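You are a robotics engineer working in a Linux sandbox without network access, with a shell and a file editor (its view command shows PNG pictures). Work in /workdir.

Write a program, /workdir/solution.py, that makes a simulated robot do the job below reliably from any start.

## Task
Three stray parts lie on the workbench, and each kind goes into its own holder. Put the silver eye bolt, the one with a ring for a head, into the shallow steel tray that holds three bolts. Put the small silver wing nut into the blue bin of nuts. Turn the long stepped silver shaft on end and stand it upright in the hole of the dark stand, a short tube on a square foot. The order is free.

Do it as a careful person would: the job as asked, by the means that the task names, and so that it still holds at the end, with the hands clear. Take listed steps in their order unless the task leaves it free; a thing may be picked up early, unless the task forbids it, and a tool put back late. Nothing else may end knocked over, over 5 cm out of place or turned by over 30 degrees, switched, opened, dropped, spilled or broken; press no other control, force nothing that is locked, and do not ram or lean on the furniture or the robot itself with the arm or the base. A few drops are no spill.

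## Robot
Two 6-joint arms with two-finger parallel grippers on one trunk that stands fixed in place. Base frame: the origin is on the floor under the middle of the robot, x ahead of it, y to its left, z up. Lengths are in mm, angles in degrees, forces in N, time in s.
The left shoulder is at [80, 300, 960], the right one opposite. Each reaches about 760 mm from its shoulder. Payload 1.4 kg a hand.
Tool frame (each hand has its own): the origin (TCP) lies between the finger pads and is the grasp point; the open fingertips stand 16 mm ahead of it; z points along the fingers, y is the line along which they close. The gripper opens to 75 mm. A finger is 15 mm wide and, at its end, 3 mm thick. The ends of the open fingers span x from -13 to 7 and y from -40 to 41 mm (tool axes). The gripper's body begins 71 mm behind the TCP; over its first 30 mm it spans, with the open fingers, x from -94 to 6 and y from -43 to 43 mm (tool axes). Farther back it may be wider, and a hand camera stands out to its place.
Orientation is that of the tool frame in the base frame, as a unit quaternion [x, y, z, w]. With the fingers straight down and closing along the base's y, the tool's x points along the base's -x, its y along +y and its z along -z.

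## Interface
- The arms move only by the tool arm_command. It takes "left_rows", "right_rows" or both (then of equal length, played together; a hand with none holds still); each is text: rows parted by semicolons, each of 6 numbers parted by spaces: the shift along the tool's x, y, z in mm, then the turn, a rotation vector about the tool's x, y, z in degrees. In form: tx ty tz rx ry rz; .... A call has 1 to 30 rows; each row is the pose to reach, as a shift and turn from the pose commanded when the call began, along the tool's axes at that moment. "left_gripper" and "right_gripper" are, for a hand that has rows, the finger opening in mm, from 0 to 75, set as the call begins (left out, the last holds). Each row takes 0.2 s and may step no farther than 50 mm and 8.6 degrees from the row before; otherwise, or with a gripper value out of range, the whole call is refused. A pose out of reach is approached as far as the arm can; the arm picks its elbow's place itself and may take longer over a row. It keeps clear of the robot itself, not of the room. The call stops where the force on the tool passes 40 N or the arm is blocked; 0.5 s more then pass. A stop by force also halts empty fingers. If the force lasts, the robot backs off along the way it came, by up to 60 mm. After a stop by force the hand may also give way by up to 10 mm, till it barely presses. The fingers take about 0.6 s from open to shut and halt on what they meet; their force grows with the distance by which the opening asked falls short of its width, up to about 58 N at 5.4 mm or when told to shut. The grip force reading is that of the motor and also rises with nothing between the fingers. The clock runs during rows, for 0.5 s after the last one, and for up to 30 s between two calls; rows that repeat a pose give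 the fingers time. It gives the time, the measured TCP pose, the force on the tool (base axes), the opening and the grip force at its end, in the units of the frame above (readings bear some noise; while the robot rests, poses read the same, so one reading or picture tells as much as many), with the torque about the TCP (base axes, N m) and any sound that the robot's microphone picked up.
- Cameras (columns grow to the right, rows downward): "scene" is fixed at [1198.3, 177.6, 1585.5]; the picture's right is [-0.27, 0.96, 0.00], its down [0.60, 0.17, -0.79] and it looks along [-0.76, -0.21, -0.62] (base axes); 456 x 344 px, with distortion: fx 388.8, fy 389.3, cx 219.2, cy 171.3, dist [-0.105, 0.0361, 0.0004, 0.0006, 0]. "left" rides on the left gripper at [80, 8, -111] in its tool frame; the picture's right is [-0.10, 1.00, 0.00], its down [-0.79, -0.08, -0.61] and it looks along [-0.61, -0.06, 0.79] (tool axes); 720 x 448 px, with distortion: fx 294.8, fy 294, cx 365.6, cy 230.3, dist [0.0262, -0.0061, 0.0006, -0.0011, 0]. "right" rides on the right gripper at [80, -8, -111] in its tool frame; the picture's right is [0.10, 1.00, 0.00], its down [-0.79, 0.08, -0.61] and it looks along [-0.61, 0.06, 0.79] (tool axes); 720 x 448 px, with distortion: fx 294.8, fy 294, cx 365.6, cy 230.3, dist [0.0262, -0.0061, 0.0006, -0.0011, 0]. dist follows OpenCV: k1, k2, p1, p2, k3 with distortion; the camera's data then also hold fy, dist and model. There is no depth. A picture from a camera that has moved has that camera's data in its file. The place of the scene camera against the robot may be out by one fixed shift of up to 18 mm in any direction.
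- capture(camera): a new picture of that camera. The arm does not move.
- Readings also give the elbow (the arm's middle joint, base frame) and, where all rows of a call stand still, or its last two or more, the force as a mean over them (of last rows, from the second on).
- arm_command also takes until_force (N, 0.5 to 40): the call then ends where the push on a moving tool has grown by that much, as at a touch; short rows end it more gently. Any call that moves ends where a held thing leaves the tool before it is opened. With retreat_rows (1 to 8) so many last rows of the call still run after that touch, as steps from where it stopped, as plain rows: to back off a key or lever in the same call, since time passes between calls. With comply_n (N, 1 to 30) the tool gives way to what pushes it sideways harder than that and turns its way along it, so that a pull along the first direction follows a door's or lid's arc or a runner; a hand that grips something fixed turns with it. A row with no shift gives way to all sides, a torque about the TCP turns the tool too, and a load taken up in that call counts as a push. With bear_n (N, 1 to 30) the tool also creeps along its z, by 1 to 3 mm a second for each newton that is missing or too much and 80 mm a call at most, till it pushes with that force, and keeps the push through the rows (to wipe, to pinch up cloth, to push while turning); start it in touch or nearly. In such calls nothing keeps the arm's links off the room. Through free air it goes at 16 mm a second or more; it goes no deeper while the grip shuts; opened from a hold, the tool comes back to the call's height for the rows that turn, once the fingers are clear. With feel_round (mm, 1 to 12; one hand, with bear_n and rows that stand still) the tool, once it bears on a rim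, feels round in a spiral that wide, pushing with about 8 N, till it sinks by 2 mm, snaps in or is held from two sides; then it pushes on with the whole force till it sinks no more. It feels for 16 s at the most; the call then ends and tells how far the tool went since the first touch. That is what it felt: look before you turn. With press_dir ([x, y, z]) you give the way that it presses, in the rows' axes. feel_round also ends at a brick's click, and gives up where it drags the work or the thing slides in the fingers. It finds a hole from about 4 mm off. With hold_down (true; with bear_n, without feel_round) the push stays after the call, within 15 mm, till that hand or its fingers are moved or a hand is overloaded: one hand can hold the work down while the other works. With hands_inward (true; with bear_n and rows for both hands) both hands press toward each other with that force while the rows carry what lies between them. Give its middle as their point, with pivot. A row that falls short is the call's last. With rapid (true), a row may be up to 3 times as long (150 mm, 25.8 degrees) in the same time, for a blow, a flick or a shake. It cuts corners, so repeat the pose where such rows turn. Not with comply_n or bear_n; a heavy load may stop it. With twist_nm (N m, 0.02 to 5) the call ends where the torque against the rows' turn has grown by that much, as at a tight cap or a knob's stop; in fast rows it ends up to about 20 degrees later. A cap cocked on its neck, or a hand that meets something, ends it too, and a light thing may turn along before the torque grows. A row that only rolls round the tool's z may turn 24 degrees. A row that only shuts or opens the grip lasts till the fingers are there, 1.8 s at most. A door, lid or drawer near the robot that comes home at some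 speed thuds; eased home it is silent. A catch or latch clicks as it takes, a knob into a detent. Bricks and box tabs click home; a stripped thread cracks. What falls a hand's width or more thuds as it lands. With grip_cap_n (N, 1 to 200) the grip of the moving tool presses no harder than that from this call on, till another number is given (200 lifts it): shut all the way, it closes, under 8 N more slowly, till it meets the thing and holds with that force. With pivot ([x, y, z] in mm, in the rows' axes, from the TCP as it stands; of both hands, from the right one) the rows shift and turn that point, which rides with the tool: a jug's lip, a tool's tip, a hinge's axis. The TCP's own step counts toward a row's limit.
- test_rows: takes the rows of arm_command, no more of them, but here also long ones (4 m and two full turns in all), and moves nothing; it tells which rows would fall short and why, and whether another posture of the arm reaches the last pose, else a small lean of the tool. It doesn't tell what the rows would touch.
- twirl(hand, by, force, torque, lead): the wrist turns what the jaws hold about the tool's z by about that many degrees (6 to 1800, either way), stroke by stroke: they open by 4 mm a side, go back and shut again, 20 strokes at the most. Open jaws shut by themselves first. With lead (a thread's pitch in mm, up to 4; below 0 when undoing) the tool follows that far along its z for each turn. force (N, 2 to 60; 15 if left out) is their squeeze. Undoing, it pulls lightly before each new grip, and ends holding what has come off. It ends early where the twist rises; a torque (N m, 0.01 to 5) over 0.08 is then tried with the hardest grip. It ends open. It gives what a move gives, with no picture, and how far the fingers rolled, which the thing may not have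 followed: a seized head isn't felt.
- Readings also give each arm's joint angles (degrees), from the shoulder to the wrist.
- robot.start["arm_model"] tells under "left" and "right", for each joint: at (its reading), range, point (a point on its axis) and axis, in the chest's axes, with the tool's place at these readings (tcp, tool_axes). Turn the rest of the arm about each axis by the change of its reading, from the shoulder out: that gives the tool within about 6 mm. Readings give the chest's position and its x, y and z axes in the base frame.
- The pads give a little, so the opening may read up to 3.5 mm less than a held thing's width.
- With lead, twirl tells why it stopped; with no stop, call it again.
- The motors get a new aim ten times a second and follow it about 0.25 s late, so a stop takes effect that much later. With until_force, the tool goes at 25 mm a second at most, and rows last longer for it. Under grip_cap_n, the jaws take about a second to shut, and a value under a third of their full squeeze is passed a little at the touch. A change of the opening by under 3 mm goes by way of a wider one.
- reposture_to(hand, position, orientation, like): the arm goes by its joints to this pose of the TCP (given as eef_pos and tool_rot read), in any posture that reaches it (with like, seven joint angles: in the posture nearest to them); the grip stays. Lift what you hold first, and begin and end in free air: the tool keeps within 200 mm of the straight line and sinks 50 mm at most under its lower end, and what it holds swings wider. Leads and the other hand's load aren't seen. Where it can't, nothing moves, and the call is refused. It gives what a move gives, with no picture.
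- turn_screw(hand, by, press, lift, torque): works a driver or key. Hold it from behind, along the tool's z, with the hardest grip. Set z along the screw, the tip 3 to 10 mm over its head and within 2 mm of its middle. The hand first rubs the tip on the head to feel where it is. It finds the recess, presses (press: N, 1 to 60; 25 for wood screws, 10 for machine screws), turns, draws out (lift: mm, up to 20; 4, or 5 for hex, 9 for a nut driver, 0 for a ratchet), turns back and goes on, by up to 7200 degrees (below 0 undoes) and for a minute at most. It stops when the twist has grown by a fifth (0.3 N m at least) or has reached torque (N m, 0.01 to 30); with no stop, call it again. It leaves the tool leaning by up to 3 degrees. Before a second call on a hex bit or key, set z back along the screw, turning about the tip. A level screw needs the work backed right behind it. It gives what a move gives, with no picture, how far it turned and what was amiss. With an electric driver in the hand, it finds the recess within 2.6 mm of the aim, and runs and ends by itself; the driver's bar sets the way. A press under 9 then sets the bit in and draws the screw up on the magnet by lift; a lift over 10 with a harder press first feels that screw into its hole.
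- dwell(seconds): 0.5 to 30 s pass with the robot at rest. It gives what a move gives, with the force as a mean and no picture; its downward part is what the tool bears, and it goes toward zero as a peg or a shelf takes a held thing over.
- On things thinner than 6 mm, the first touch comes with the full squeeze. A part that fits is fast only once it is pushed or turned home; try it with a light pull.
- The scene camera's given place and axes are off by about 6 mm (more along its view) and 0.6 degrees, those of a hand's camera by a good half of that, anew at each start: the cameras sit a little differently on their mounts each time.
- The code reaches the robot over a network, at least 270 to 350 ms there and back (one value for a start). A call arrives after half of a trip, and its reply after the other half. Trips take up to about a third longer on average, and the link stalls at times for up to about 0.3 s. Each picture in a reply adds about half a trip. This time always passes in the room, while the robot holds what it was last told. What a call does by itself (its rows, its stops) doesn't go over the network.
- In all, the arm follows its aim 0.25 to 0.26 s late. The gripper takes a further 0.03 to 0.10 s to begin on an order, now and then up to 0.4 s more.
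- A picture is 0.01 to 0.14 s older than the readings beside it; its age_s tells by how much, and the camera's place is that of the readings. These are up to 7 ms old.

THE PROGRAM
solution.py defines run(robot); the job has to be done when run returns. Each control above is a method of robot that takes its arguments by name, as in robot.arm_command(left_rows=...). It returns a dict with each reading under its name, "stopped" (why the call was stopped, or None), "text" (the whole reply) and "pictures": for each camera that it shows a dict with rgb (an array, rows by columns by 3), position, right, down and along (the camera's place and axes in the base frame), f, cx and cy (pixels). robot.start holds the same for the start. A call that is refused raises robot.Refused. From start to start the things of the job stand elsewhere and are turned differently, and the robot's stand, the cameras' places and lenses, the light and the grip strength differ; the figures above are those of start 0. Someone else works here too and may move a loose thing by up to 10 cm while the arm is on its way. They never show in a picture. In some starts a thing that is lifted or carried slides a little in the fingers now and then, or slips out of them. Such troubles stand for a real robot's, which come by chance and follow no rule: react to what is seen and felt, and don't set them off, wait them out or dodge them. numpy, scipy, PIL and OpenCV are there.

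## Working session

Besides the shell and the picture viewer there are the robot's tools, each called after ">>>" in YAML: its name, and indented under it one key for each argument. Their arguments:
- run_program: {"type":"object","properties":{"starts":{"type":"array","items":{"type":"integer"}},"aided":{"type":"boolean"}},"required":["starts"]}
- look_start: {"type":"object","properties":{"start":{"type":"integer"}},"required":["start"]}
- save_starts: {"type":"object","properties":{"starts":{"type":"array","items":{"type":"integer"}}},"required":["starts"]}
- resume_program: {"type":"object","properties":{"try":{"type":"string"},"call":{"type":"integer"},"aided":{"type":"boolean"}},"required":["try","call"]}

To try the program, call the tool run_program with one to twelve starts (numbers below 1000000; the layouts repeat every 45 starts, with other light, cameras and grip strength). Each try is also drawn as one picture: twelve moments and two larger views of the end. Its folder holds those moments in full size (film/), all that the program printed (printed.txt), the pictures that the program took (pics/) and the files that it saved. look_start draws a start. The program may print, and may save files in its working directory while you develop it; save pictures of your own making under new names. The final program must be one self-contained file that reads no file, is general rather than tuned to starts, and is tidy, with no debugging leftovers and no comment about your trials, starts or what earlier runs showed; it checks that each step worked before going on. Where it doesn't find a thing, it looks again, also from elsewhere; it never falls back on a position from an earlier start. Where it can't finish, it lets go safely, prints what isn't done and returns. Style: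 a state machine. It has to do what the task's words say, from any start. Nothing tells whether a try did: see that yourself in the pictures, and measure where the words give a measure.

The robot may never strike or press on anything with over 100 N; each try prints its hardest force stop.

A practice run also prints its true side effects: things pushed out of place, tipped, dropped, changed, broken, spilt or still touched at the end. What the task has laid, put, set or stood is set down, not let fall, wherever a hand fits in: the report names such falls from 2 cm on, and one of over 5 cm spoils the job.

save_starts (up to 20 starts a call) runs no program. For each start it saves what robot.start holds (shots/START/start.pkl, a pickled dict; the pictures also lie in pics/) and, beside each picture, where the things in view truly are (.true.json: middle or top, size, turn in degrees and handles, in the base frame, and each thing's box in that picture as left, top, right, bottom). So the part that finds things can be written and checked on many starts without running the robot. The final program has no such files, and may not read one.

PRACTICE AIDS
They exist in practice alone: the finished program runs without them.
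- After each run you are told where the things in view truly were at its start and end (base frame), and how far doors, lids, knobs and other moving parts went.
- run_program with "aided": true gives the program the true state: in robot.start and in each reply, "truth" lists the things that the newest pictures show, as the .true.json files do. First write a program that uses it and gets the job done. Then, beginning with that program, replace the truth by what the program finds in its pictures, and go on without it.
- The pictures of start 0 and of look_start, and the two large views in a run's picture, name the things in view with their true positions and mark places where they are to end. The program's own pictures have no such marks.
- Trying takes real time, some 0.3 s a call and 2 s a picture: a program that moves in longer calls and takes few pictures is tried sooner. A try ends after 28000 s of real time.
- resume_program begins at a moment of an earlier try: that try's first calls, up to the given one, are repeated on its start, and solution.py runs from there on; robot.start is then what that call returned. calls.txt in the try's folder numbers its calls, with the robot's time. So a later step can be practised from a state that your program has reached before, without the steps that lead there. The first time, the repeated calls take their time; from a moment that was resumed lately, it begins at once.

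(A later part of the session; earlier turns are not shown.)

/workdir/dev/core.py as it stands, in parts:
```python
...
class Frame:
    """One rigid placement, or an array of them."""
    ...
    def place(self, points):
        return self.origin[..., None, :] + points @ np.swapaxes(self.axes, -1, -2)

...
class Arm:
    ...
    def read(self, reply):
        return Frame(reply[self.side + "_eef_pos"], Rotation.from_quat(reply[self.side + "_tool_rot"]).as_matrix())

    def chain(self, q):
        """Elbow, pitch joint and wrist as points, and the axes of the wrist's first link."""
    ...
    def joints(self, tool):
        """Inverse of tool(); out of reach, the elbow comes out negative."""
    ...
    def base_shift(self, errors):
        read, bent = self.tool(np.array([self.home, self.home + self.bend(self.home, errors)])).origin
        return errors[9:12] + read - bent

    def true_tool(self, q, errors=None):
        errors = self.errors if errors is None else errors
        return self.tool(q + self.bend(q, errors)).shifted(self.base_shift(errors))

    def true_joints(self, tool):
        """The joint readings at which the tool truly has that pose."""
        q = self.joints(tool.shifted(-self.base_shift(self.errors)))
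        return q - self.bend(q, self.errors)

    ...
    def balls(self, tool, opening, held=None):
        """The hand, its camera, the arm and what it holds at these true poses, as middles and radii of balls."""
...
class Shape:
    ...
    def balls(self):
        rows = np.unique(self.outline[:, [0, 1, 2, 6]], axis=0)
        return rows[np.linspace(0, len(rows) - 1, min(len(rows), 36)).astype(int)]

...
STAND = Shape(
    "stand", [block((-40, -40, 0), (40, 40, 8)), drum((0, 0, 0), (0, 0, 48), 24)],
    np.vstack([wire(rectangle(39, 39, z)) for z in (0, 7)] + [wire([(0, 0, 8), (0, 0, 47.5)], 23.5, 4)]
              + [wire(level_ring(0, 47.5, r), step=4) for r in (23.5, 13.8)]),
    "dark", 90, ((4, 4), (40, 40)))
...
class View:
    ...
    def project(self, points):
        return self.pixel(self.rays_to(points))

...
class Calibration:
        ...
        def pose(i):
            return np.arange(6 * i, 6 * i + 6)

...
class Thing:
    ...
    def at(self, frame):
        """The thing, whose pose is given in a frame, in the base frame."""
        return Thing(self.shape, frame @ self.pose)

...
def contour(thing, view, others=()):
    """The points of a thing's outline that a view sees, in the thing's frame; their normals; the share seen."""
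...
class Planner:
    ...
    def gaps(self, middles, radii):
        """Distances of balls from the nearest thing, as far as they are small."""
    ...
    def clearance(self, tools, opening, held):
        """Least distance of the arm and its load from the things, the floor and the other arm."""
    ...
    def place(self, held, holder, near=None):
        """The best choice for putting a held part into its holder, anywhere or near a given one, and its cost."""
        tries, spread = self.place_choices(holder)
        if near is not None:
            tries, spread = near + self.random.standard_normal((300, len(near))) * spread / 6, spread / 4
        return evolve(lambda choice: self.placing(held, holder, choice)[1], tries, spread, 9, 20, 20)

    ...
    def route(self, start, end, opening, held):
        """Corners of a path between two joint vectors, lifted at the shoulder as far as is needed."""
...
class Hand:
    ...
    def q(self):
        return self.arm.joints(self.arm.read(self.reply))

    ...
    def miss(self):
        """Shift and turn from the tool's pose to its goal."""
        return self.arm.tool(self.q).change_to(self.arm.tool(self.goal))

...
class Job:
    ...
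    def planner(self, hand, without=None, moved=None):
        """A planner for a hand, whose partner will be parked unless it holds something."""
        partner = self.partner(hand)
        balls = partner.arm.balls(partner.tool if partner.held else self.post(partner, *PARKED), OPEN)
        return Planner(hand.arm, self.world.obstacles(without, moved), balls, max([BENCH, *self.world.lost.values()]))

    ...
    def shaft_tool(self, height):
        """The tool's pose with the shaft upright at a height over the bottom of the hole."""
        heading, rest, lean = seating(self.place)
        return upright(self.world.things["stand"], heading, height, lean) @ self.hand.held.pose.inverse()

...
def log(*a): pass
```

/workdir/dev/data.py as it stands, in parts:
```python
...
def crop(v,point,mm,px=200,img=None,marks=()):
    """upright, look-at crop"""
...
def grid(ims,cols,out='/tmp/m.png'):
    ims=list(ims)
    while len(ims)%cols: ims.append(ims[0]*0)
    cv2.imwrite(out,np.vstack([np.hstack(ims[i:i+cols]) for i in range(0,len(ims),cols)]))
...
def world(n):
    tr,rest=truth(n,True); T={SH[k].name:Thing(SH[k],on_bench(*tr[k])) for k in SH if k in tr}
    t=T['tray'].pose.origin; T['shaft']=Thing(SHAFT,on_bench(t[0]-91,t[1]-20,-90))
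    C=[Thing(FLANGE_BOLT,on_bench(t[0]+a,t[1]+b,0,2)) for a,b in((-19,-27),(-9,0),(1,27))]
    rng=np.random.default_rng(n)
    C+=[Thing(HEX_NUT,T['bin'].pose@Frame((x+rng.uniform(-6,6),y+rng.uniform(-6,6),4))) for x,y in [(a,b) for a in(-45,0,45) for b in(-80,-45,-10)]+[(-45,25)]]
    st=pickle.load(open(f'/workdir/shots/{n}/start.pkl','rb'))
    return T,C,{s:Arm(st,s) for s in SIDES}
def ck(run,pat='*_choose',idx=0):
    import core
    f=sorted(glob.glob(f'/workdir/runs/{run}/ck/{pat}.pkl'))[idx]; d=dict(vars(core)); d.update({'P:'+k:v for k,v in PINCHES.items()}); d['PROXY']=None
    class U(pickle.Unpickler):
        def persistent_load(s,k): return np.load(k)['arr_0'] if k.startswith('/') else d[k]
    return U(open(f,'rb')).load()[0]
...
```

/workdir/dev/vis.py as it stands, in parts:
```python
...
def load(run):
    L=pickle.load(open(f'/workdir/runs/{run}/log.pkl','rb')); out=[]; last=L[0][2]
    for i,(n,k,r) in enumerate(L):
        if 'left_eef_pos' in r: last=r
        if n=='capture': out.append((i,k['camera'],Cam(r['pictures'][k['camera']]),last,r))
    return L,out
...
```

```bash
cd /workdir; dev/st 018_start26 | head -70
```

```text
> search bin <733.9 -139.8 860 y-175 m0.52 v8>
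> search stand <701.3 67.8 860 y51 m0.48 v8>
> search tray <672.3 197.7 860 y-0 m0.44 v8>
> search shaft <581.6 175.5 876 y-90 m0.28 v7>
> search eye bolt <563.2 58.8 864 y-0 m0.41 v6>
> search wing nut <566.0 -5.9 867 y170 m0.31 v5>
> STATE plan eye bolt
> unmoved tray <675.5 200.4 860 y-0 m0.41 v1> <675.6 200.5 860 y-0 m0.41 v1> 0.11
> unmoved bin <734.6 -137.3 860 y-175 m0.49 v1> <734.5 -137.4 860 y-175 m0.49 v1> 0.25
> unmoved stand <701.6 67.9 860 y51 m0.43 v1> <701.6 68.0 860 y51 m0.43 v1> 0.33
> direct left [8.3 217.4 -22.5 0. 0. 40.1 -7.2 -107.3 -8.2 34.4 -10.1] 9.29
> shift left [1. 1.6 29. 8.1 0. 5.8 -18.4 -11.4] 6.14
> width 6.10
> STATE set_aside eye bolt
> STATE let_lie eye bolt
> lies <571.4 42.8 864 y-12 m0.38 v3>
> STATE plan eye bolt
> unmoved tray <675.6 200.3 860 y-0 m0.42 v1> <675.9 200.5 860 y-0 m0.40 v1> 0.45
> unmoved bin <734.8 -137.9 860 y-175 m0.48 v1> <734.7 -138.0 860 y-175 m0.48 v1> 0.09
> unmoved stand <701.7 67.7 860 y51 m0.43 v1> <701.6 67.5 860 y51 m0.43 v1> 0.33
> direct left [11.8 -7.1 27.1 0. 0. 37.3 -6.7 61.9 27.3 -29.4 -8. ] 1.67
> width 6.30
> STATE carry eye bolt
> unmoved tray <675.6 200.7 860 y-0 m0.42 v1> <684.0 200.6 860 y-0 m0.31 v1> 8.33
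> drop 5.38
> STATE check_box eye bolt
> lies in <710.7 191.4 866 y61 m0.36 v1> <604.1 194.9 866 y90 m0.35 v1> <707.7 225.6 866 y-170 m0.20 v1> <735.8 187.6 866 y83 m0.16 v1>
> STATE plan wing nut
> unmoved tray <676.0 200.4 860 y-0 m0.42 v1> <675.8 200.5 860 y-0 m0.33 v1> 0.26
> unmoved bin <735.2 -138.6 860 y-175 m0.48 v1> <735.2 -138.4 860 y-175 m0.48 v1> 0.38
> unmoved stand <702.0 67.5 860 y51 m0.43 v1> <702.1 67.4 860 y52 m0.41 v1> 0.56
> draw 28.90 [20. 179. 57.9 -3.8 0. -32.1 -7.6 19. ] 9.93
> unmoved bin <735.2 -138.6 860 y-175 m0.48 v1> <734.8 -138.4 860 y-175 m0.48 v1> 0.81
> width 2.90
> STATE drag wing nut
> STATE let_lie wing nut
> lies <705.3 -148.3 860 y-158 m0.47 v3>
> STATE plan wing nut
> unmoved tray <675.7 200.6 860 y-0 m0.42 v1> <676.0 200.4 860 y-0 m0.42 v1> 0.44
> unmoved bin <707.4 -142.9 860 y-158 m0.55 v1> <707.5 -142.9 860 y-158 m0.55 v1> 0.30
> unmoved stand <701.9 67.8 860 y51 m0.43 v1> <701.9 67.8 860 y51 m0.43 v1> 0.12
> direct right [0. 200.1 29.1 0. 0. -47.1 -69.7 -17.2 53.3 22. 26.8] 7.70
> search wing nut <592.7 -99.5 867 y148 m0.31 v2>
> STATE plan wing nut
> unmoved tray <675.9 200.7 860 y-0 m0.42 v1> <675.9 200.8 860 y-0 m0.42 v1> 0.07
> unmoved bin <707.7 -142.9 860 y-158 m0.54 v1> <707.8 -142.8 860 y-158 m0.55 v1> 0.34
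> unmoved stand <702.0 67.9 860 y51 m0.43 v1> <702.1 68.0 860 y51 m0.43 v1> 0.18
> direct right [0. 233.2 51.4 0. 0. -25.7 -18.7 19.1 53.8 2.2 40. ] 48.19
> shift right [0. 233.7 49. 0. 0. -42.8 -35. -15.9] 35.53
> STATE plan shaft
> unmoved tray <675.9 200.7 860 y-0 m0.42 v1> <676.0 200.7 860 y-0 m0.42 v1> 0.19
> unmoved bin <707.7 -142.9 860 y-158 m0.54 v1> <707.8 -142.8 860 y-158 m0.55 v1> 0.33
> unmoved stand <702.0 67.9 860 y51 m0.43 v1> <702.1 68.0 860 y51 m0.43 v1> 0.11
> direct left None inf
> shift left [67.3 0.4 32.1 4. 0. -16.7 -75.8 -3.3] 2.54
> width 25.00
> STATE drag shaft
> STATE let_lie shaft
> lies <563.4 95.6 876 y-94 m0.30 v3>
> STATE plan shaft
> unmoved tray <675.9 200.8 860 y-0 m0.42 v1> <675.9 200.6 860 y0 m0.44 v1> 0.33
> unmoved bin <707.7 -143.3 860 y-158 m0.54 v1> <707.8 -143.3 860 y-158 m0.54 v1> 0.22
> unmoved stand <702.1 67.8 860 y51 m0.43 v1> <702.1 67.8 860 y51 m0.43 v1> 0.11
> direct left [2.3 179.7 -8.9 -1.5 0.5 190.7 -5.7 -6.2] 0.02
> width 31.80
> STATE raise_shaft shaft
> stand [174.7 -0.7 -5.1] 0.00
> STATE sight shaft
> hanging 0.24 [-0.6 -2.3 -10.8 1.2 0.9 -0. ]
> stand [201.2 -8.2 -2. ] 0.00
```

View /workdir/runs/018_start26/film.png

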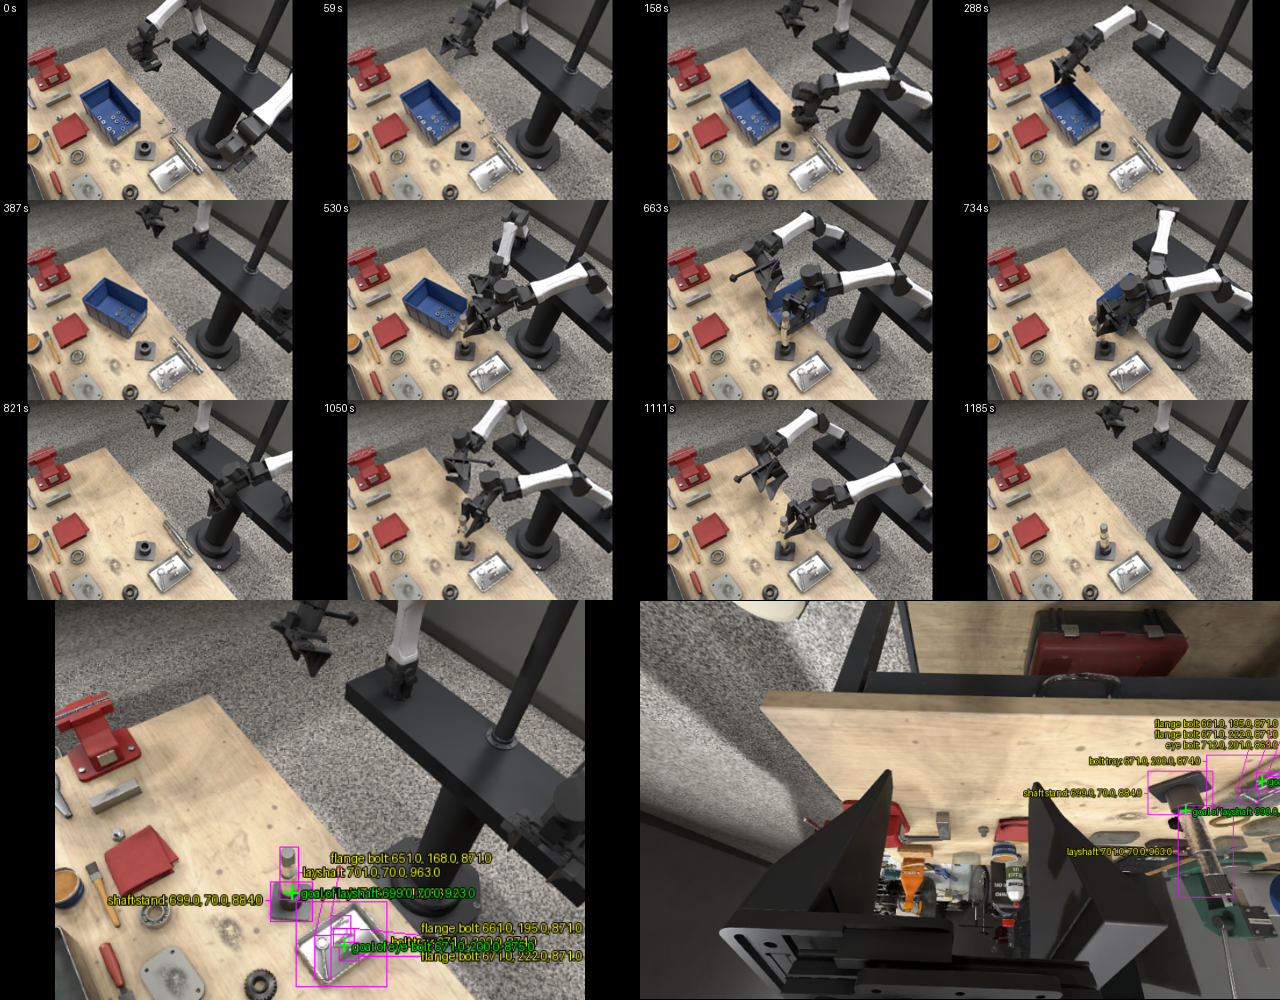

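```bash
cd /workdir && W=210 dev/lg 018_start26 | sed -n '/STATE sight/,$p' | grep -vE "^#[0-9]+ p " | head -120
```

```text
> STATE sight shaft
> peek right [680.1 -47.6 1057.6] 0.17
#180 r n 24 {'g': 75.0} pos [675.0, -51.8, 1067.1] w 75.0 0.0 |shaft 699 69 1019 y-6 t1
#181 capture right
> peek right [570.5 -6.8 1023.5] 0.59
#182 r n 30 {'g': 75.0} cpu 3.7 pos [540.1, -16.7, 1256.9] w 75.0 0.0 |shaft 699 69 1018 y-6 t1
#183 r n 17 {'g': 75.0} pos [564.9, -7.8, 1031.4] w 75.0 0.0 |shaft 699 69 1017 y-6 t1
#184 capture right
> confirm stand <701.8 67.7 860 y50 m0.48 v5> <702.1 66.6 860 y49 m0.38 v1> 2.36
> confirm stand <701.9 67.4 860 y50 m0.48 v5> <702.4 66.7 860 y49 m0.43 v1> 1.26
#185 capture scene cpu 4.0 |shaft 699 69 1016 y-6 t1
> hanging 0.24 [-0.6 -2.3 -10.8 1.2 0.9 -0. ]
> stand [201.2 -8.2 -2. ] 0.00
> STATE align shaft
#198 r n 4 pos [565.2, -7.9, 1031.0] w 75.0 0.0
#199 capture right
#200 r n 30 pos [674.8, -47.5, 1064.7] w 75.0 0.0 |bin 767 -168 922 y-169 t0 |shaft 702 73 1013 y20 t1
#201 r n 3 pos [672.2, -49.7, 1070.9] w 75.0 0.0
#202 capture right
#203 capture scene
> over [0.1 -0.2 0.8 -0.3 -0.1 0.2] 0.30 [0.7 0.8 1.7 -0.1 -1.1 0. ]
> foot [2.3 1.3 48.6]
#207 r n 17 pos [671.4, -49.9, 1073.0] w 75.0 0.1 |shaft 700 69 1012 y20 t1
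#208 capture right
#209 r n 30 pos [575.2, -2.2, 1015.5] w 75.0 0.1 |bin 706 -150 922 y173 t0 |shaft 699 62 1037 y19 t3
#210 r n 3 pos [570.1, -9.4, 1019.9] w 75.0 0.0 |shaft 699 62 1036 y19 t3
#211 capture right
#212 capture scene
> over [0.1 0.7 -0.3 0.2 -0. -0.2] 0.19 [-0.4 0. -0.7 0.3 0.2 -0. ]
> foot [-0.8 -0.6 47.7]
> STATE insert shaft
#213 r n 27 {'g': 75.0} cpu 1.1 pos [382.0, -330.2, 1079.8] w 75.0 0.0 |shaft 699 63 1033 y19 t3
> enter [-1.1 -4. 37.8]
> tremble [2.6 -4.5 38.2]
> STATE align shaft
#235 r n 27 pos [565.0, -8.6, 1037.5] w 75.0 0.0 |shaft 699 67 1012 y19 t1
#236 capture right
#237 r n 30 pos [674.9, -48.2, 1061.9] w 75.0 0.0 |bin 759 -170 922 y169 t0 |shaft 702 75 1014 y20 t1
#238 r n 3 pos [673.3, -50.3, 1072.0] w 75.0 0.0
#239 capture right
#240 capture scene
> over [0.7 -0.1 1.4 -0.3 -0.7 0.1] 0.25 [2.6 3.8 2.6 -1.3 -0.3 0. ]
> foot [0.8 2.4 49.3]
#245 r n 17 pos [672.4, -51.2, 1075.0] w 75.0 0.1
#246 capture right
#247 r n 30 pos [597.4, -45.0, 1030.8] w 74.1 0.0 the right forearm leant on something, up to 11 N heard: thud, thud, thud, thud |bin 536 -30 955 y88 t43 |shaft 701 100 1055 y23 t4
#248 r n 3 pos [584.3, -44.5, 1040.6] w 73.9 0.1 |bin 532 -22 955 y82 t44 |shaft 704 106 1060 y24 t5
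#249 capture right
#250 capture scene
> over [0.3 -0. -1.7 0.2 0.2 0. ] 0.16 [-2.6 -2.3 -4.9 1.7 0.6 0. ]
> STATE sight shaft
> peek right [655.3 -77.6 1070.1] 4.87
#251 r n 15 {'g': 75.0} cpu 1.4 pos [649.6, -78.8, 1085.0] w 75.0 0.0 |bin 553 -54 922 y91 t0 |shaft 698 76 1041 y21 t3
#252 capture right
> peek right [680.8 -85.9 1065.7] 7.33
#253 r n 30 {'g': 75.0} cpu 5.0 pos [659.1, -88.7, 1143.6] w 75.0 0.0 |bin 553 -55 922 y91 t0 |shaft 698 76 1038 y21 t2
#254 r n 3 {'g': 75.0} pos [673.8, -86.0, 1078.1] w 75.0 0.1 |shaft 698 75 1038 y21 t2
#255 capture right
> confirm stand <702.1 67.0 860 y50 m0.47 v5> <701.9 83.7 860 y52 m0.05 v1> 18.07
> confirm stand <702.1 67.1 860 y50 m0.47 v5> <702.3 66.3 860 y49 m0.44 v1> 1.49
#256 capture scene cpu 2.7 |shaft 698 75 1037 y21 t2
> hanging 0.21 [-28.5 -0.2 -10.6 3.2 -13.3 0.1]
> stand [155.2 -6.4 0.2] 0.11
> STATE align shaft
#278 r n 4 pos [673.7, -86.3, 1075.6] w 75.0 0.1
#279 capture right
#280 r n 30 pos [637.1, -80.0, 1129.8] w 75.0 0.0 |shaft 715 47 1015 y-26 t14
#281 r n 3 pos [647.7, -79.2, 1091.4] w 75.0 0.0
#282 capture right
#283 capture scene
> over [0.1 0.1 -0.2 -0.5 0.4 0. ] 0.14 [-14.7 4.3 -3.7 0.8 -4.3 -0. ]
> STATE sight shaft
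> peek right [576.1 47.8 946.1] 4.42
#284 r n 14 {'g': 75.0} cpu 1.2 pos [585.9, 53.7, 1033.0] w 74.4 0.0 |bin 514 -47 922 y108 t2 |shaft 718 56 1014 y-26 t14
#285 capture right
> peek right [578.1 49. 938.2] 4.89
#286 r n 4 {'g': 75.0} pos [588.7, 52.3, 1044.5] w 74.1 0.0 |bin 519 -42 922 y106 t0 |shaft 718 55 1014 y-26 t14
#287 capture right
> confirm stand <702.4 67.1 860 y50 m0.46 v5> <695.3 70.0 860 y51 m0.37 v1> 8.45
> confirm stand <702.4 67.1 860 y50 m0.46 v5> <701.6 68.1 860 y51 m0.40 v1> 1.97
#288 capture scene cpu 6.0 |shaft 718 55 1013 y-26 t14
> hanging 0.20 [2.1 -4. 7.4 3.9 3.2 0.4]
> stand [175.3 -6.4 -5.4] 0.00
> STATE align shaft
#302 r n 6 pos [589.7, 50.0, 1050.3] w 74.8 0.1 |shaft 716 55 1020 y-7 t10
#303 capture right |shaft 717 55 1020 y-7 t10
#304 r n 5 pos [587.1, 55.1, 1038.9] w 74.9 0.1 |bin 514 -41 921 y105 t5 |shaft 716 54 1020 y-7 t10
#305 capture right
#306 capture scene
> over [3.8 2.2 -7.4 -0.2 -0.6 0.1] 0.22 [19.6 -14.3 -1.1 0.8 6.2 0.1]
> foot [4.4 -14.7 57.1]
reposture_to REFUSED it found no way there; nothing moved
> STATE recover shaft
#316 repos r n 1 pos [582.2, 60.0, 1037.1] w 74.5 0.1 the left forearm leant on something, up to 5 N
> STATE put_back shaft
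> STATE set_aside shaft
#325 r n 23 {'g': 75.0} pos [382.0, -330.6, 1082.0] w 75.1 0.0 heard: thud, thud, thud, thud |bin 463 -188 62 y-7 t0 |shaft 672 79 1062 y-6 t1
#348 l n 5 pos [562.4, 101.9, 922.4] w 31.8 57.0 |shaft 562 104 914 y-32 t93
#349 l n 3 pos [559.5, 101.1, 900.8] w 31.8 57.0 |shaft 559 105 893 y-39 t93
#350 l n 2 pos [559.9, 100.7, 900.5] w 31.8 57.7 |shaft 560 105 892 y-39 t93
#351 l n 2 pos [558.6, 101.0, 895.6] w 31.8 56.8 |shaft 558 105 887 y-42 t93
> near [-0.1 0.3 2.7 0.2 0.3 -0. ]
#352 l n 5 pos [559.4, 99.9, 885.4] w 31.8 57.1 |shaft 559 105 877 y-44 t93
> touch 2 1.99 [-0.7 0.1 -4.3 0.6 1. -0.3]
#353 l n 3 pos [559.8, 99.7, 885.0] w 31.8 56.7 |shaft 559 105 877 y-43 t93
> touch 7 1.57 [-1.1 0.3 -8.9 0.6 1. -0.4]
#354 l n 3 pos [559.4, 99.8, 884.6] w 31.8 57.1 |shaft 559 105 878 y-41 t93
> touch 12 1.10 [-0.7 0.2 -13.5 0.6 1.3 -0.4]
#355 l n 4 pos [558.4, 101.1, 881.7] w 31.8 57.2 |shaft 559 105 878 y-39 t93
> STATE let_lie shaft
#356 l n 2 pos [559.0, 101.6, 883.3] w 31.8 56.3 |shaft 559 105 878 y-38 t93
#357 l n 5 {'g': 35.8} pos [561.4, 101.3, 883.5] w 35.8 0.0 |shaft 560 104 876 y-70 t90
#358 l n 5 {'g': 46.0} pos [558.8, 102.0, 884.8] w 45.7 0.2
#359 l n 9 pos [556.1, 107.2, 945.1] w 45.7 0.1
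#360 capture left |nut 346 469 10 y50 t0
> peek left [381. 107.1 939.4] 7.80
#361 l n 28 {'g': 75.0} cpu 4.1 pos [375.8, 100.3, 949.1] w 74.8 0.2
#362 capture left
#363 capture scene cpu 4.2
> lies <561.8 99.7 876 y-93 m0.27 v3>
```

```bash
cd /workdir && ls runs/018_start26/ck/*.pkl | sed -n 20,45p | xargs -n1 basename | tr '\n' ' '; dev/py - <<'E'
from data import *
J=ck('018_start26','185_align'); L,R=J.hands
L.goal=L.arm.true_joints(J.shaft_tool(48))
import core
class Fake(type(L)):
    tool=property(lambda s:s.arm.true_tool(s.goal))
L.__class__=Fake
P=J.planner(R); a,b=[R.arm.true_joints(s) for s in J.stations[::-1]]
print(a,b)
path=P.route(a,b,75,None); print(path)
c=np.vstack([a,path]); q=np.concatenate([np.linspace(c[i],c[i+1],n)[1:] for i,n in enumerate((4,20,4))])
T=R.arm.true_tool(q); m,r=R.arm.balls(T,75)
print(P.clearance(T,75,None)); print(P.gaps(m,r).min(-1)); print(P.gaps(m,r).argmin(-1),len(r))
E
```

```text
096_let_lie.pkl 104_plan.pkl 105_approach.pkl 112_plan.pkl 113_choose.pkl 113_plan.pkl 114_approach.pkl 117_grasp.pkl 123_drag.pkl 131_let_lie.pkl 139_plan.pkl 140_approach.pkl 143_grasp.pkl 149_lift.pkl 151_raise_shaft.pkl 179_sight.pkl 185_align.pkl 212_insert.pkl 228_align.pkl 250_sight.pkl 256_align.pkl 283_sight.pkl 288_align.pkl 314_recover.pkl 324_put_back.pkl 324_set_aside.pkl [ 27.6  38.2 101.7 -60.2   5.7 107.7] [ 11.7  51.5  30.7  34.2 -58.5 -85.9]
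[[ 27.6  38.2 101.7 -60.2   5.7 107.7]
 [ 11.7  51.5  30.7  34.2 -58.5 -85.9]
 [ 11.7  51.5  30.7  34.2 -58.5 -85.9]]
[ -7.1  -7.1  -7.1 -12.5 -14.4 -14.1 -20.2 -18.8 -10.4 -10.2 -15.  -13.1  -7.4  -6.3  -3.4  -8.4 -15.9  -1.8  12.6  13.4  13.8  16.6  16.6  16.6  16.6]
[ 36.8  36.8  36.8  22.2   9.4  -2.7 -10.6  -2.4  -3.5 -10.2 -15.  -13.1  -5.1   0.8   4.1  -8.4 -15.9  -1.8  12.6  21.8  30.9  40.   40.   40.   40. ]
[53 53 53 53 53 53 51 51 72 72 75 75 76 76 77 88 88 88 88 64 64 91 91 91 91] 106
```

```bash
cd /workdir && dev/st 018_start17 | grep -v unmoved | sed -n '7,110p' | cut -c1-130; dev/st 018_start32 | grep -v unmoved | tail -14
```

```text
> STATE plan eye bolt
> direct left [12.6 -19.2 35.9 0. 0. 39.3 -6.9 65.2 32.9 -23.3 1.8] 2.39
> width 6.50
> STATE carry eye bolt
> drop 5.31
> STATE check_box eye bolt
> lies in <554.0 245.4 866 y90 m0.36 v1> <659.1 244.9 866 y60 m0.35 v1> <629.0 224.0 866 y179 m0.34 v1> <562.7 244.1 866 y89 m0.29
> STATE plan wing nut
> draw 10.97 [40.8 179.6 39.4 2.3 0. -31.7 -9.2 -19. ] 1.75
> width 2.90
> STATE drag wing nut
> STATE let_lie wing nut
> lies <669.5 -128.6 860 y158 m0.52 v3>
> STATE plan wing nut
> direct right [0. 198. 30.5 0. 0. 5.8 17.6 -21.3 27.8 21.7 20.7] 4.81
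> width 11.70
> STATE carry wing nut
> drop 23.59
> STATE check_box wing nut
> lies in <643.5 -169.9 871 y-31 m0.24 v1> <644.9 -84.5 871 y-133 m0.22 v1> <656.1 -62.3 871 y-66 m0.19 v1> <635.6 -110.5 871 y-89
> STATE plan shaft
> direct left None inf
> shift left [60.9 -1.1 21.4 2. 0. -11. -75.6 1.6] 2.90
> width 25.20
> STATE drag shaft
> STATE let_lie shaft
> lies <512.2 158.3 876 y-88 m0.32 v3>
> STATE plan shaft
> direct left [-2.2 180.3 -2.1 -10. 2.8 171.7 19. 5.7] 7.48
> width 32.70
> STATE raise_shaft shaft
> stand [171.6 18.4 5.7] 6.39
> STATE sight shaft
> hanging 0.12 [-14.6 5.1 27. -3.1 -0.8 -0. ]
> STATE sight shaft
> hanging 0.16 [-25.7 9. -16.3 2.6 9.7 0.1]
> stand [171.1 -7.2 10.7] 199.48
> STATE put_back shaft
> STATE set_aside shaft
> STATE let_lie shaft
> lies <522.7 160.4 876 y-89 m0.32 v3>
> STATE plan shaft
> direct left [-0.8 179. -3.5 -7.2 5.9 169.3 -5.3 6.5] 8.35
> shift left [59. 180.6 -12.1 -0.8 0. -3.5 -10.9 1.6] 1.13
> width 32.50
> STATE raise_shaft shaft
> stand [169. -2.9 6.6] 6.88
> STATE sight shaft
> hanging 0.13 [-8.2 -1.2 4. -1.9 -9.5 -0.3]
> STATE sight shaft
> hanging 0.08 [-1.5 -0.7 -3.9 13.5 31.6 1.5]
> STATE sight shaft
> hanging 0.18 [-0.1 -3.5 -25. 5.6 1.3 0.2]
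> stand [172. 8.3 5.5] 5.41
> over [1.2 -0.8 -17.7 0.8 2.1 0.1] 0.16 [1.7 1.5 3.7 3.3 2.6 0. ]
> foot [-0.4 6.4 70.9]
> over [0.3 0.7 9.8 -0.3 -1. -0. ] 0.12 [7.7 -3.1 1. -0.7 1.3 0. ]
> STATE sight shaft
> hanging 0.21 [-0.7 6.5 23.3 -4.2 -3.9 0.6]
> stand [170.4 20.4 4.3] 6.41
> over [0.7 0.4 1.4 -0. 0.2 0. ] 0.14 [-5.9 5.5 -8.4 -0.1 -1.2 0. ]
> STATE sight shaft
> hanging 0.10 [-11.4 0.5 32.8 -1.8 -4.2 0.2]
> STATE sight shaft
> hanging 0.20 [-10.5 4.3 -14.5 -0.1 9. -0.8]
> stand [168.5 0.9 8.3] 22.89
> over [0.6 0.1 -0.2 -0.2 -0.7 0.2] 0.16 [-2.7 -6.9 11.7 1.3 1. 0. ]
> foot [-6. -4.6 59.8]
> over [-0.3 0.2 2.7 0.2 -0.2 0.2] 0.33 [-14. 4.5 0.6 -3.3 -5.2 0.1]
> foot [-5.2 -1.6 46.1]
> stand [170.9 8.8 9.6] 169.35
> STATE put_back shaft
> STATE set_aside shaft
> STATE let_lie shaft
> lies <523.2 154.9 876 y-88 m0.30 v3>
> STATE plan shaft
> direct left [0. 179.3 -4.3 -4.7 6.7 166.9 3.3 6.5] 7.64
> width 32.20
> STATE raise_shaft shaft
> stand [166.7 -6.5 6.5] 6.69
> STATE sight shaft
> hanging 0.22 [-26.8 8. -5.3 -0.1 1. 0. ]
> stand [166.7 15.5 9.3] 215.21
> STATE put_back shaft
> STATE set_aside shaft
> STATE let_lie shaft
> lies <524.0 150.2 876 y-89 m0.32 v3>
> STATE plan shaft
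> direct left [-0.2 180.8 -4.1 -4.3 7. 166.4 2.4 6.4] 7.62
> width 32.20
> STATE raise_shaft shaft
> stand [166.4 12.7 6.4] 6.60
> STATE sight shaft
> hanging 0.11 [-0.9 -5.4 22.1 -10.7 -37.9 -1. ]
> STATE sight shaft
> hanging 0.13 [-4.8 7.7 -17.7 4.2 23.3 -0.4]
> STATE sight shaft
> hanging 0.12 [-4.8 6.4 0.9 0.1 -2.5 -0.1]
> STATE sight shaft
> hanging 0.22 [-35.9 8.9 -7.6 1.1 4.6 0. ]
> stand [167.1 12.2 10.3] 239.45
> STATE put_back shaft
> STATE set_aside shaft
#618 l n 3 pos [507.5, 163.8, 883.4] w 31.9 50.1 stops so far: 1, the hardest at 44 N stopped in row 2 (left hand): the force on t
> drop 4.98
> STATE check_box wing nut
> lies in <647.7 -114.2 871 y33 m0.36 v1> <671.1 -99.0 871 y-72 m0.21 v1> <582.3 -147.3 871 y89 m0.17 v1> <572.4 -103.1 871 y16 m0.16 v1>
> STATE plan shaft
> direct left None inf
> shift left [59.2 -0.1 20.6 4.1 0. -23.4 15.3 0.2] 4.13
> width 25.00
> STATE drag shaft
> STATE let_lie shaft
> lies <509.4 186.1 876 y-92 m0.33 v3>
> STATE plan shaft
> direct left [-6.2 179.5 4.3 -12.6 7.2 172.1 -4.4 11.3] 169.47
> shift left [77.6 0.3 19.8 1.1 0. -2.5 4.4 1.6] 3.55
> STATE finish None
```

```bash
cd /workdir && W=170 dev/lg 018_start17 | sed -n '/direct left \[-2.2/,/STATE put_back/p' | cut -c1-150 | awk 'NR<14 || NR%4==0 || /^>/ || /capture/' | head -60
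```

```text
> direct left [-2.2 180.3 -2.1 -10. 2.8 171.7 19. 5.7] 7.48
> STATE approach shaft
#123 l n 30 {'g': 75.0} cpu 5.8 pos [483.3, 153.2, 940.6] w 74.9 0.1
#124 l n 9 {'g': 75.0} pos [510.8, 173.0, 941.5] w 74.9 0.0
#125 capture left
> confirm shaft <512.1 158.5 876 y-88 m0.32 v3> <511.7 158.7 876 y-88 m0.33 v1> 0.44
> STATE grasp shaft
#126 l n 2 {'g': 46.0} cpu 7.4 pos [510.4, 173.2, 940.8] w 46.0 0.0
#127 l n 5 pos [512.8, 171.6, 913.8] w 46.0 0.0
#128 l n 3 pos [513.7, 170.6, 892.1] w 46.0 0.1
#129 l n 2 pos [513.1, 171.3, 890.0] w 46.0 0.0
> near [-0. -0.5 1.1 -0.1 0.4 -0. ]
#130 l n 5 pos [514.1, 171.1, 873.7] w 46.0 0.0
> touch 2 -2.06 [0.2 -0.6 0.4 -0.1 0.4 -0. ]
> width 32.70
> STATE lift shaft
> STATE raise_shaft shaft
> stand [171.6 18.4 5.7] 6.39
#136 p pos [604.8, 135.2, 949.5] w 32.7 49.8 |shaft 596 129 956 y-1 t80
#140 p pos [663.6, 114.2, 969.2] w 32.7 50.3 |shaft 649 109 978 y-3 t63
#144 p pos [716.8, 96.6, 990.9] w 32.4 49.8 |shaft 695 93 1012 y-8 t42
#148 p pos [756.3, 82.5, 1037.8] w 32.1 49.6 |shaft 716 84 1041 y-13 t19
#152 p pos [778.5, 74.6, 1077.4] w 32.1 49.9 |shaft 725 81 1086 y-15 t9
#156 p pos [785.6, 70.7, 1019.8] w 32.1 49.7 |shaft 727 79 1033 y-15 t5
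#160 p pos [788.5, 68.0, 994.9] w 32.1 49.2 |shaft 729 77 1006 y-15 t4
> STATE sight shaft
> peek right [746.2 -35.5 1042.2] 0.16
#162 r n 23 {'g': 75.0} pos [745.3, -35.4, 1056.0] w 74.5 0.1 |shaft 730 77 1011 y-16 t4
#163 capture right
> peek right [582.8 20.2 986. ] 2.02
#165 r n 11 {'g': 75.0} pos [579.2, 26.0, 994.0] w 74.5 0.0
#166 capture right
> confirm stand <779.4 61.8 860 y-2 m0.46 v5> <779.2 61.6 860 y-2 m0.38 v1> 0.34
> confirm stand <779.3 61.7 860 y-2 m0.46 v5> <779.3 61.4 860 y-2 m0.33 v1> 0.60
#167 capture scene cpu 7.5
> hanging 0.12 [-14.6 5.1 27. -3.1 -0.8 -0. ]
> STATE sight shaft
> peek right [725.7 -36.9 1054.7] 5.37
#168 r n 30 {'g': 75.0} cpu 3.0 pos [666.4, -32.0, 1207.0] w 74.5 0.1 |shaft 730 75 1012 y-16 t4
#170 capture right
> peek right [584.1 21.9 988.3] 7.34
#171 r n 30 {'g': 75.0} cpu 4.2 pos [580.3, 19.2, 1136.9] w 74.5 0.1
#173 capture right
> confirm stand <779.3 61.8 860 y-2 m0.46 v5> <779.6 60.3 860 y-2 m0.45 v1> 1.62
> confirm stand <779.3 61.3 860 y-2 m0.44 v5> <779.4 61.4 860 y-3 m0.29 v1> 0.55
#174 capture scene cpu 3.3
> hanging 0.16 [-25.7 9. -16.3 2.6 9.7 0.1]
> stand [171.1 -7.2 10.7] 199.48
> STATE put_back shaft
```

```bash
cd /workdir && ls runs/018_start17/ck/*.pkl | sed -n 22,34p | xargs -n1 basename | tr '\n' ' '; dev/py - <<'E'
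from data import *
J=ck('018_start17','167_sight'); L,R=J.hands
print(L.q,L.goal,L.trim,L.miss()); print('tool',L.tool.origin,'read',L.arm.read(L.reply).origin,'shaft',L.held.at(L.tool).centre,L.held.pose.origin); print(L.arm.errors, L.arm.base_shift(L.arm.errors))
ims=[]
for v in J.sights+[J.world.views[-1]]:
    m,r=L.arm.balls(L.tool,32); s=L.held.at(L.tool)
    ims.append(crop(v,np.array([750,70,985.]),330,420,marks=[(m[:90],(0,255,0)),(s.pose.place(contour(s,v)[0]),(0,0,255)),(J.world.things['stand'].pose.place(STAND.outline[:,:3]),(255,0,0))]))
grid(ims,3)
E
```

```text
099_choose.pkl 099_plan.pkl 100_approach.pkl 1035_recover.pkl 1038_put_back.pkl 1038_set_aside.pkl 103_grasp.pkl 1049_let_lie.pkl 1064_plan.pkl 1071_approach.pkl 1080_choose.pkl 1080_finish.pkl 1080_plan.pkl [-17.4  73.3  12.3   6.1   1.   -0.6] [-17.4  73.3  12.    7.    0.9  -0.4] [-0.1  1.3 -1.4  1.4  0.   0.2] [-0.6  0.1 -1.1  0.3  0.5  0. ]
tool [ 763.5   65.4 1025.6] read [ 787.3   68.5 1004.2] shaft [ 768.3   64.  1021.1] [ 1.6  2.9 20.3]
[-0.1 -0.  -0.3 -6.7 -0.2  1.3  0.7  0.2  0.1 -0.5 -0.6 -1.1 -2.2  1.5  2.8 -0.3 -0.3 -0.1] [-28.8  -1.3   4.8]
```

View /tmp/m.png

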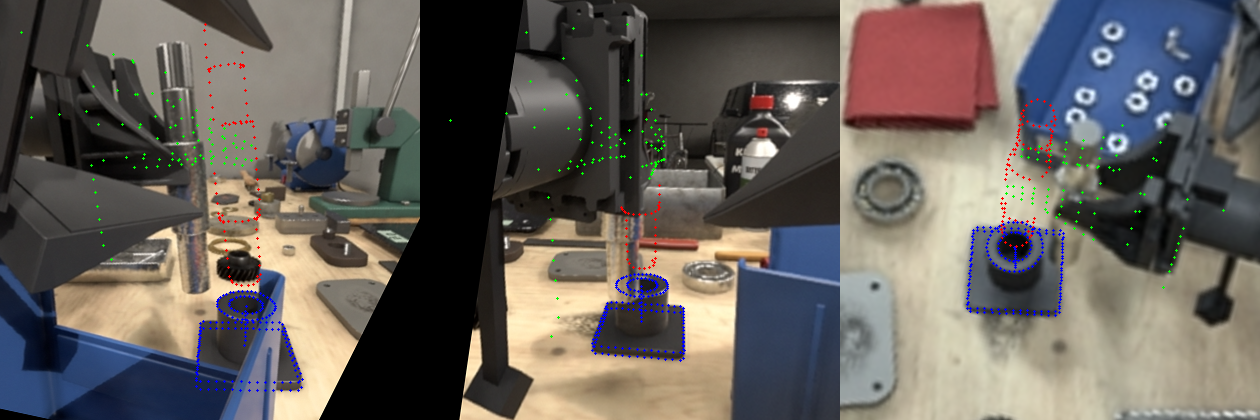

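```bash
cd /workdir && dev/py - <<'E'
from data import *
J=ck('018_start17','161_sight'); L,R=J.hands
LOG=pickle.load(open('runs/018_start17/log.pkl','rb'))
for i in range(131,162):
    n,k,r=LOG[i]
    T=r.get('truth') or []; T=T.get('things',[]) if isinstance(T,dict) else T
    t=[t for t in T if t['name']=='layshaft']
    rd=L.arm.read(r); q=L.arm.joints(rd); s=L.held.at(L.arm.true_tool(q)).pose@Frame((0,0,16))
    ja=np.array(r['left_joint angles'])
    print(i,n[:3],rd.origin,'q',q[:4],'rep',ja[[0,1,3,4]],'elb',r['left_elbow'],'err',np.array(t[0]['centre'])-s.origin if t else None, t[0]['tilt'] if t else '', '%.0f'%np.degrees(np.arccos(-s.axes[2,0])))
E
```

```text
131 arm [513.  170.7 873.1] q [-10.7  41.2  59.5  75.4] rep [10.7 41.2 73.2 61.6] elb [250.4, 264.8, 1160.3] err [-0.7  0.6  2.9] 90 90
132 arm [513.3 170.3 873.7] q [-10.7  41.   59.7  75.1] rep [10.7 41.1 73.3 61.4] elb [250.4, 264.8, 1160.3] err [-1.   1.   2.2] 90 90
133 arm [504.5 172.4 917.4] q [-10.6  40.4  50.4  87.7] rep [10.6 40.5 64.1 74. ] elb [248.2, 262.9, 1160.8] err [-1.6  0.9  1.7] 89 90
134 arm [573.5 146.2 945.9] q [-11.9  45.   39.   76.6] rep [11.9 44.9 52.9 62.7] elb [263.9, 257.5, 1145.3] err [-3.5  2.4  0.8] 85 86
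135 rep [588.3 141.7 947.6] q [-12.1  46.   37.8  72.8] rep [12.  46.  51.5 59. ] elb [265.1, 253.9, 1143.1] err [-3.8  2.8  1. ] 83 83
136 rep [604.8 135.2 949.5] q [-12.4  47.9  35.1  69.5] rep [12.4 47.9 49.  55.6] elb [271.6, 254.4, 1135.6] err [-4.8  3.2  0.1] 80 80
137 rep [621.3 130.3 956.8] q [-12.6  49.   33.3  65.6] rep [12.6 49.1 46.8 52. ] elb [274.5, 254.4, 1132.8] err [-4.7  3.  -0.5] 76 76
138 rep [634.2 125.  957.1] q [-12.9  50.6  31.5  62.4] rep [12.9 50.6 45.3 48.6] elb [279.6, 250.3, 1128.4] err [-6.1  3.2 -0.5] 72 73
139 rep [648.3 119.8 961.6] q [-13.2  51.7  30.   58.6] rep [13.2 51.9 43.5 45.1] elb [283.9, 248.3, 1121.1] err [-6.6  3.3 -1.1] 68 68
140 rep [663.6 114.2 969.2] q [-13.6  54.1  25.7  56.6] rep [13.6 54.2 39.4 42.8] elb [283.5, 248.3, 1116.0] err [-8.2  3.7 -1.6] 63 63
141 rep [677.7 109.9 976. ] q [-13.8  55.3  24.1  52.6] rep [13.8 55.5 37.5 39.1] elb [292.2, 243.6, 1108.4] err [-9.5  3.8 -2.5] 58 58
142 rep [689.3 105.2 973.7] q [-14.2  57.8  21.1  50.5] rep [14.2 58.  34.5 37. ] elb [296.7, 243.0, 1102.3] err [-8.6  2.3  8.4] 53 54
143 rep [704.  101.  988.8] q [-14.5  58.7  19.3  46.1] rep [14.5 58.9 32.7 32.5] elb [300.5, 239.2, 1096.5] err [-13.2   4.2  -4.2] 48 48
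144 rep [716.8  96.6 990.9] q [-14.8  61.1  16.4  42.9] rep [14.8 61.5 29.4 29.7] elb [301.9, 235.5, 1085.8] err [-12.1   4.3   7. ] 42 42
145 rep [726.1  93.9 988.2] q [-15.   63.2  14.5  40.4] rep [15.  63.1 28.5 26.4] elb [307.7, 233.9, 1078.4] err [-16.8   5.8   5.3] 37 37
146 rep [739.6  88.2 999.1] q [-15.4  65.   12.   35.8] rep [15.4 65.3 25.2 22.4] elb [310.9, 229.7, 1070.1] err [-23.    7.   -0.8] 31 31
147 rep [ 746.8   85.1 1001.9] q [-15.8  67.5   8.2  34.8] rep [15.8 67.4 22.2 20.8] elb [312.0, 227.2, 1057.9] err [-23.5   6.9  13.9] 25 26
148 rep [ 756.3   82.5 1037.8] q [-16.   66.5   7.8  28.9] rep [16.  66.7 21.3 15.3] elb [311.7, 229.8, 1064.6] err [-26.    7.8 -14.7] 19 19
149 rep [ 764.6   79.5 1039.9] q [-16.3  67.6   8.2  23.9] rep [16.3 67.6 22.1 10. ] elb [311.2, 227.4, 1058.7] err [-32.    9.3 -10.5] 13 14
150 rep [ 771.1   78.5 1051. ] q [-16.5  68.1   8.3  19.3] rep [16.5 68.3 21.6  5.7] elb [314.1, 223.3, 1059.2] err [-32.2   9.8 -12.3] 8 9
151 rep [ 775.8   75.3 1065.7] q [-16.9  68.    9.3  13.8] rep [17.  68.1 23.   0.1] elb [310.5, 222.6, 1056.4] err [-34.2  10.4 -15.8] 6 8
152 rep [ 778.5   74.6 1077.4] q [-17.2  68.6   8.3  11.3] rep [17.2 68.5 22.3 -2.6] elb [315.4, 220.7, 1058.6] err [-33.8  10.6 -11.9] 9 10
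153 rep [ 779.1   73.4 1079.7] q [-17.2  67.8  10.7   8.4] rep [17.3 67.7 24.6 -5.5] elb [312.4, 222.9, 1060.4] err [-35.9  11.6 -21.4] 9 11
154 rep [ 782.8   71.9 1052.3] q [-17.3  70.5   9.1   9.6] rep [17.3 70.7 22.6 -4. ] elb [317.9, 222.7, 1046.3] err [-36.3  12.4 -10.5] 8 9
155 rep [ 784.2   71.4 1038.7] q [-17.3  72.    8.1  10.5] rep [17.3 72.2 21.5 -3.1] elb [321.6, 220.3, 1042.2] err [-37.1  12.  -10.6] 6 7
156 rep [ 785.6   70.7 1019.8] q [-17.3  72.8   9.4   9.6] rep [17.3 73.  22.8 -3.9] elb [320.8, 218.4, 1037.0] err [-39.8  12.8  -6.4] 5 6
157 rep [ 787.1   68.9 1016.3] q [-17.4  73.3  10.    7.7] rep [17.4 73.5 23.4 -5.8] elb [322.1, 219.5, 1034.1] err [-41.9  14.5 -12. ] 6 7
158 rep [ 787.5   68.7 1011.7] q [-17.4  73.5  10.5   7.2] rep [17.4 73.7 23.9 -6.4] elb [322.7, 217.8, 1038.7] err [-42.3  14.7 -15.4] 5 7
159 rep [788.7  67.9 997.5] q [-17.5  75.4   8.9   8.1] rep [17.4 75.7 22.  -5.2] elb [320.6, 217.5, 1025.6] err [-40.8  13.6  -4.9] 5 6
160 rep [788.5  68.  994.9] q [-17.4  76.    7.7   9.3] rep [17.4 75.8 21.8 -4.6] elb [320.6, 217.5, 1025.6] err [-40.8  13.6  -8.2] 4 5
161 rep [ 787.3   68.5 1004.2] q [-17.4  73.3  12.3   6.1] rep [17.4 73.4 25.8 -7.6] elb [321.7, 219.1, 1036.9] err [-42.2  13.9 -26.8] 3 6
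```

```bash
cd /workdir && dev/py - <<'E'
from data import *
J=ck('018_start17','167_sight'); L,R=J.hands
v=J.world.views[-1]
im=cv2.resize(v.rgb[...,::-1],None,fx=3,fy=3,interpolation=cv2.INTER_CUBIC)
for H in (L,R):
    pts=H.arm.chain(H.q)[0]; pts=np.vstack([H.arm.base,pts,H.arm.tool(H.q).origin])
    for P,c in ((pts,(0,255,0)),(pts+H.arm.base_shift(H.arm.errors),(0,0,255))):
        u=(v.project(P)*3+1).astype(int)
        for a in u: cv2.circle(im,tuple(map(int,a)),5,c,-1)
        cv2.polylines(im,[u],False,c,1)
cv2.imwrite('/tmp/m.png',im[:800,400:])
E
```

```text
(no output)
```

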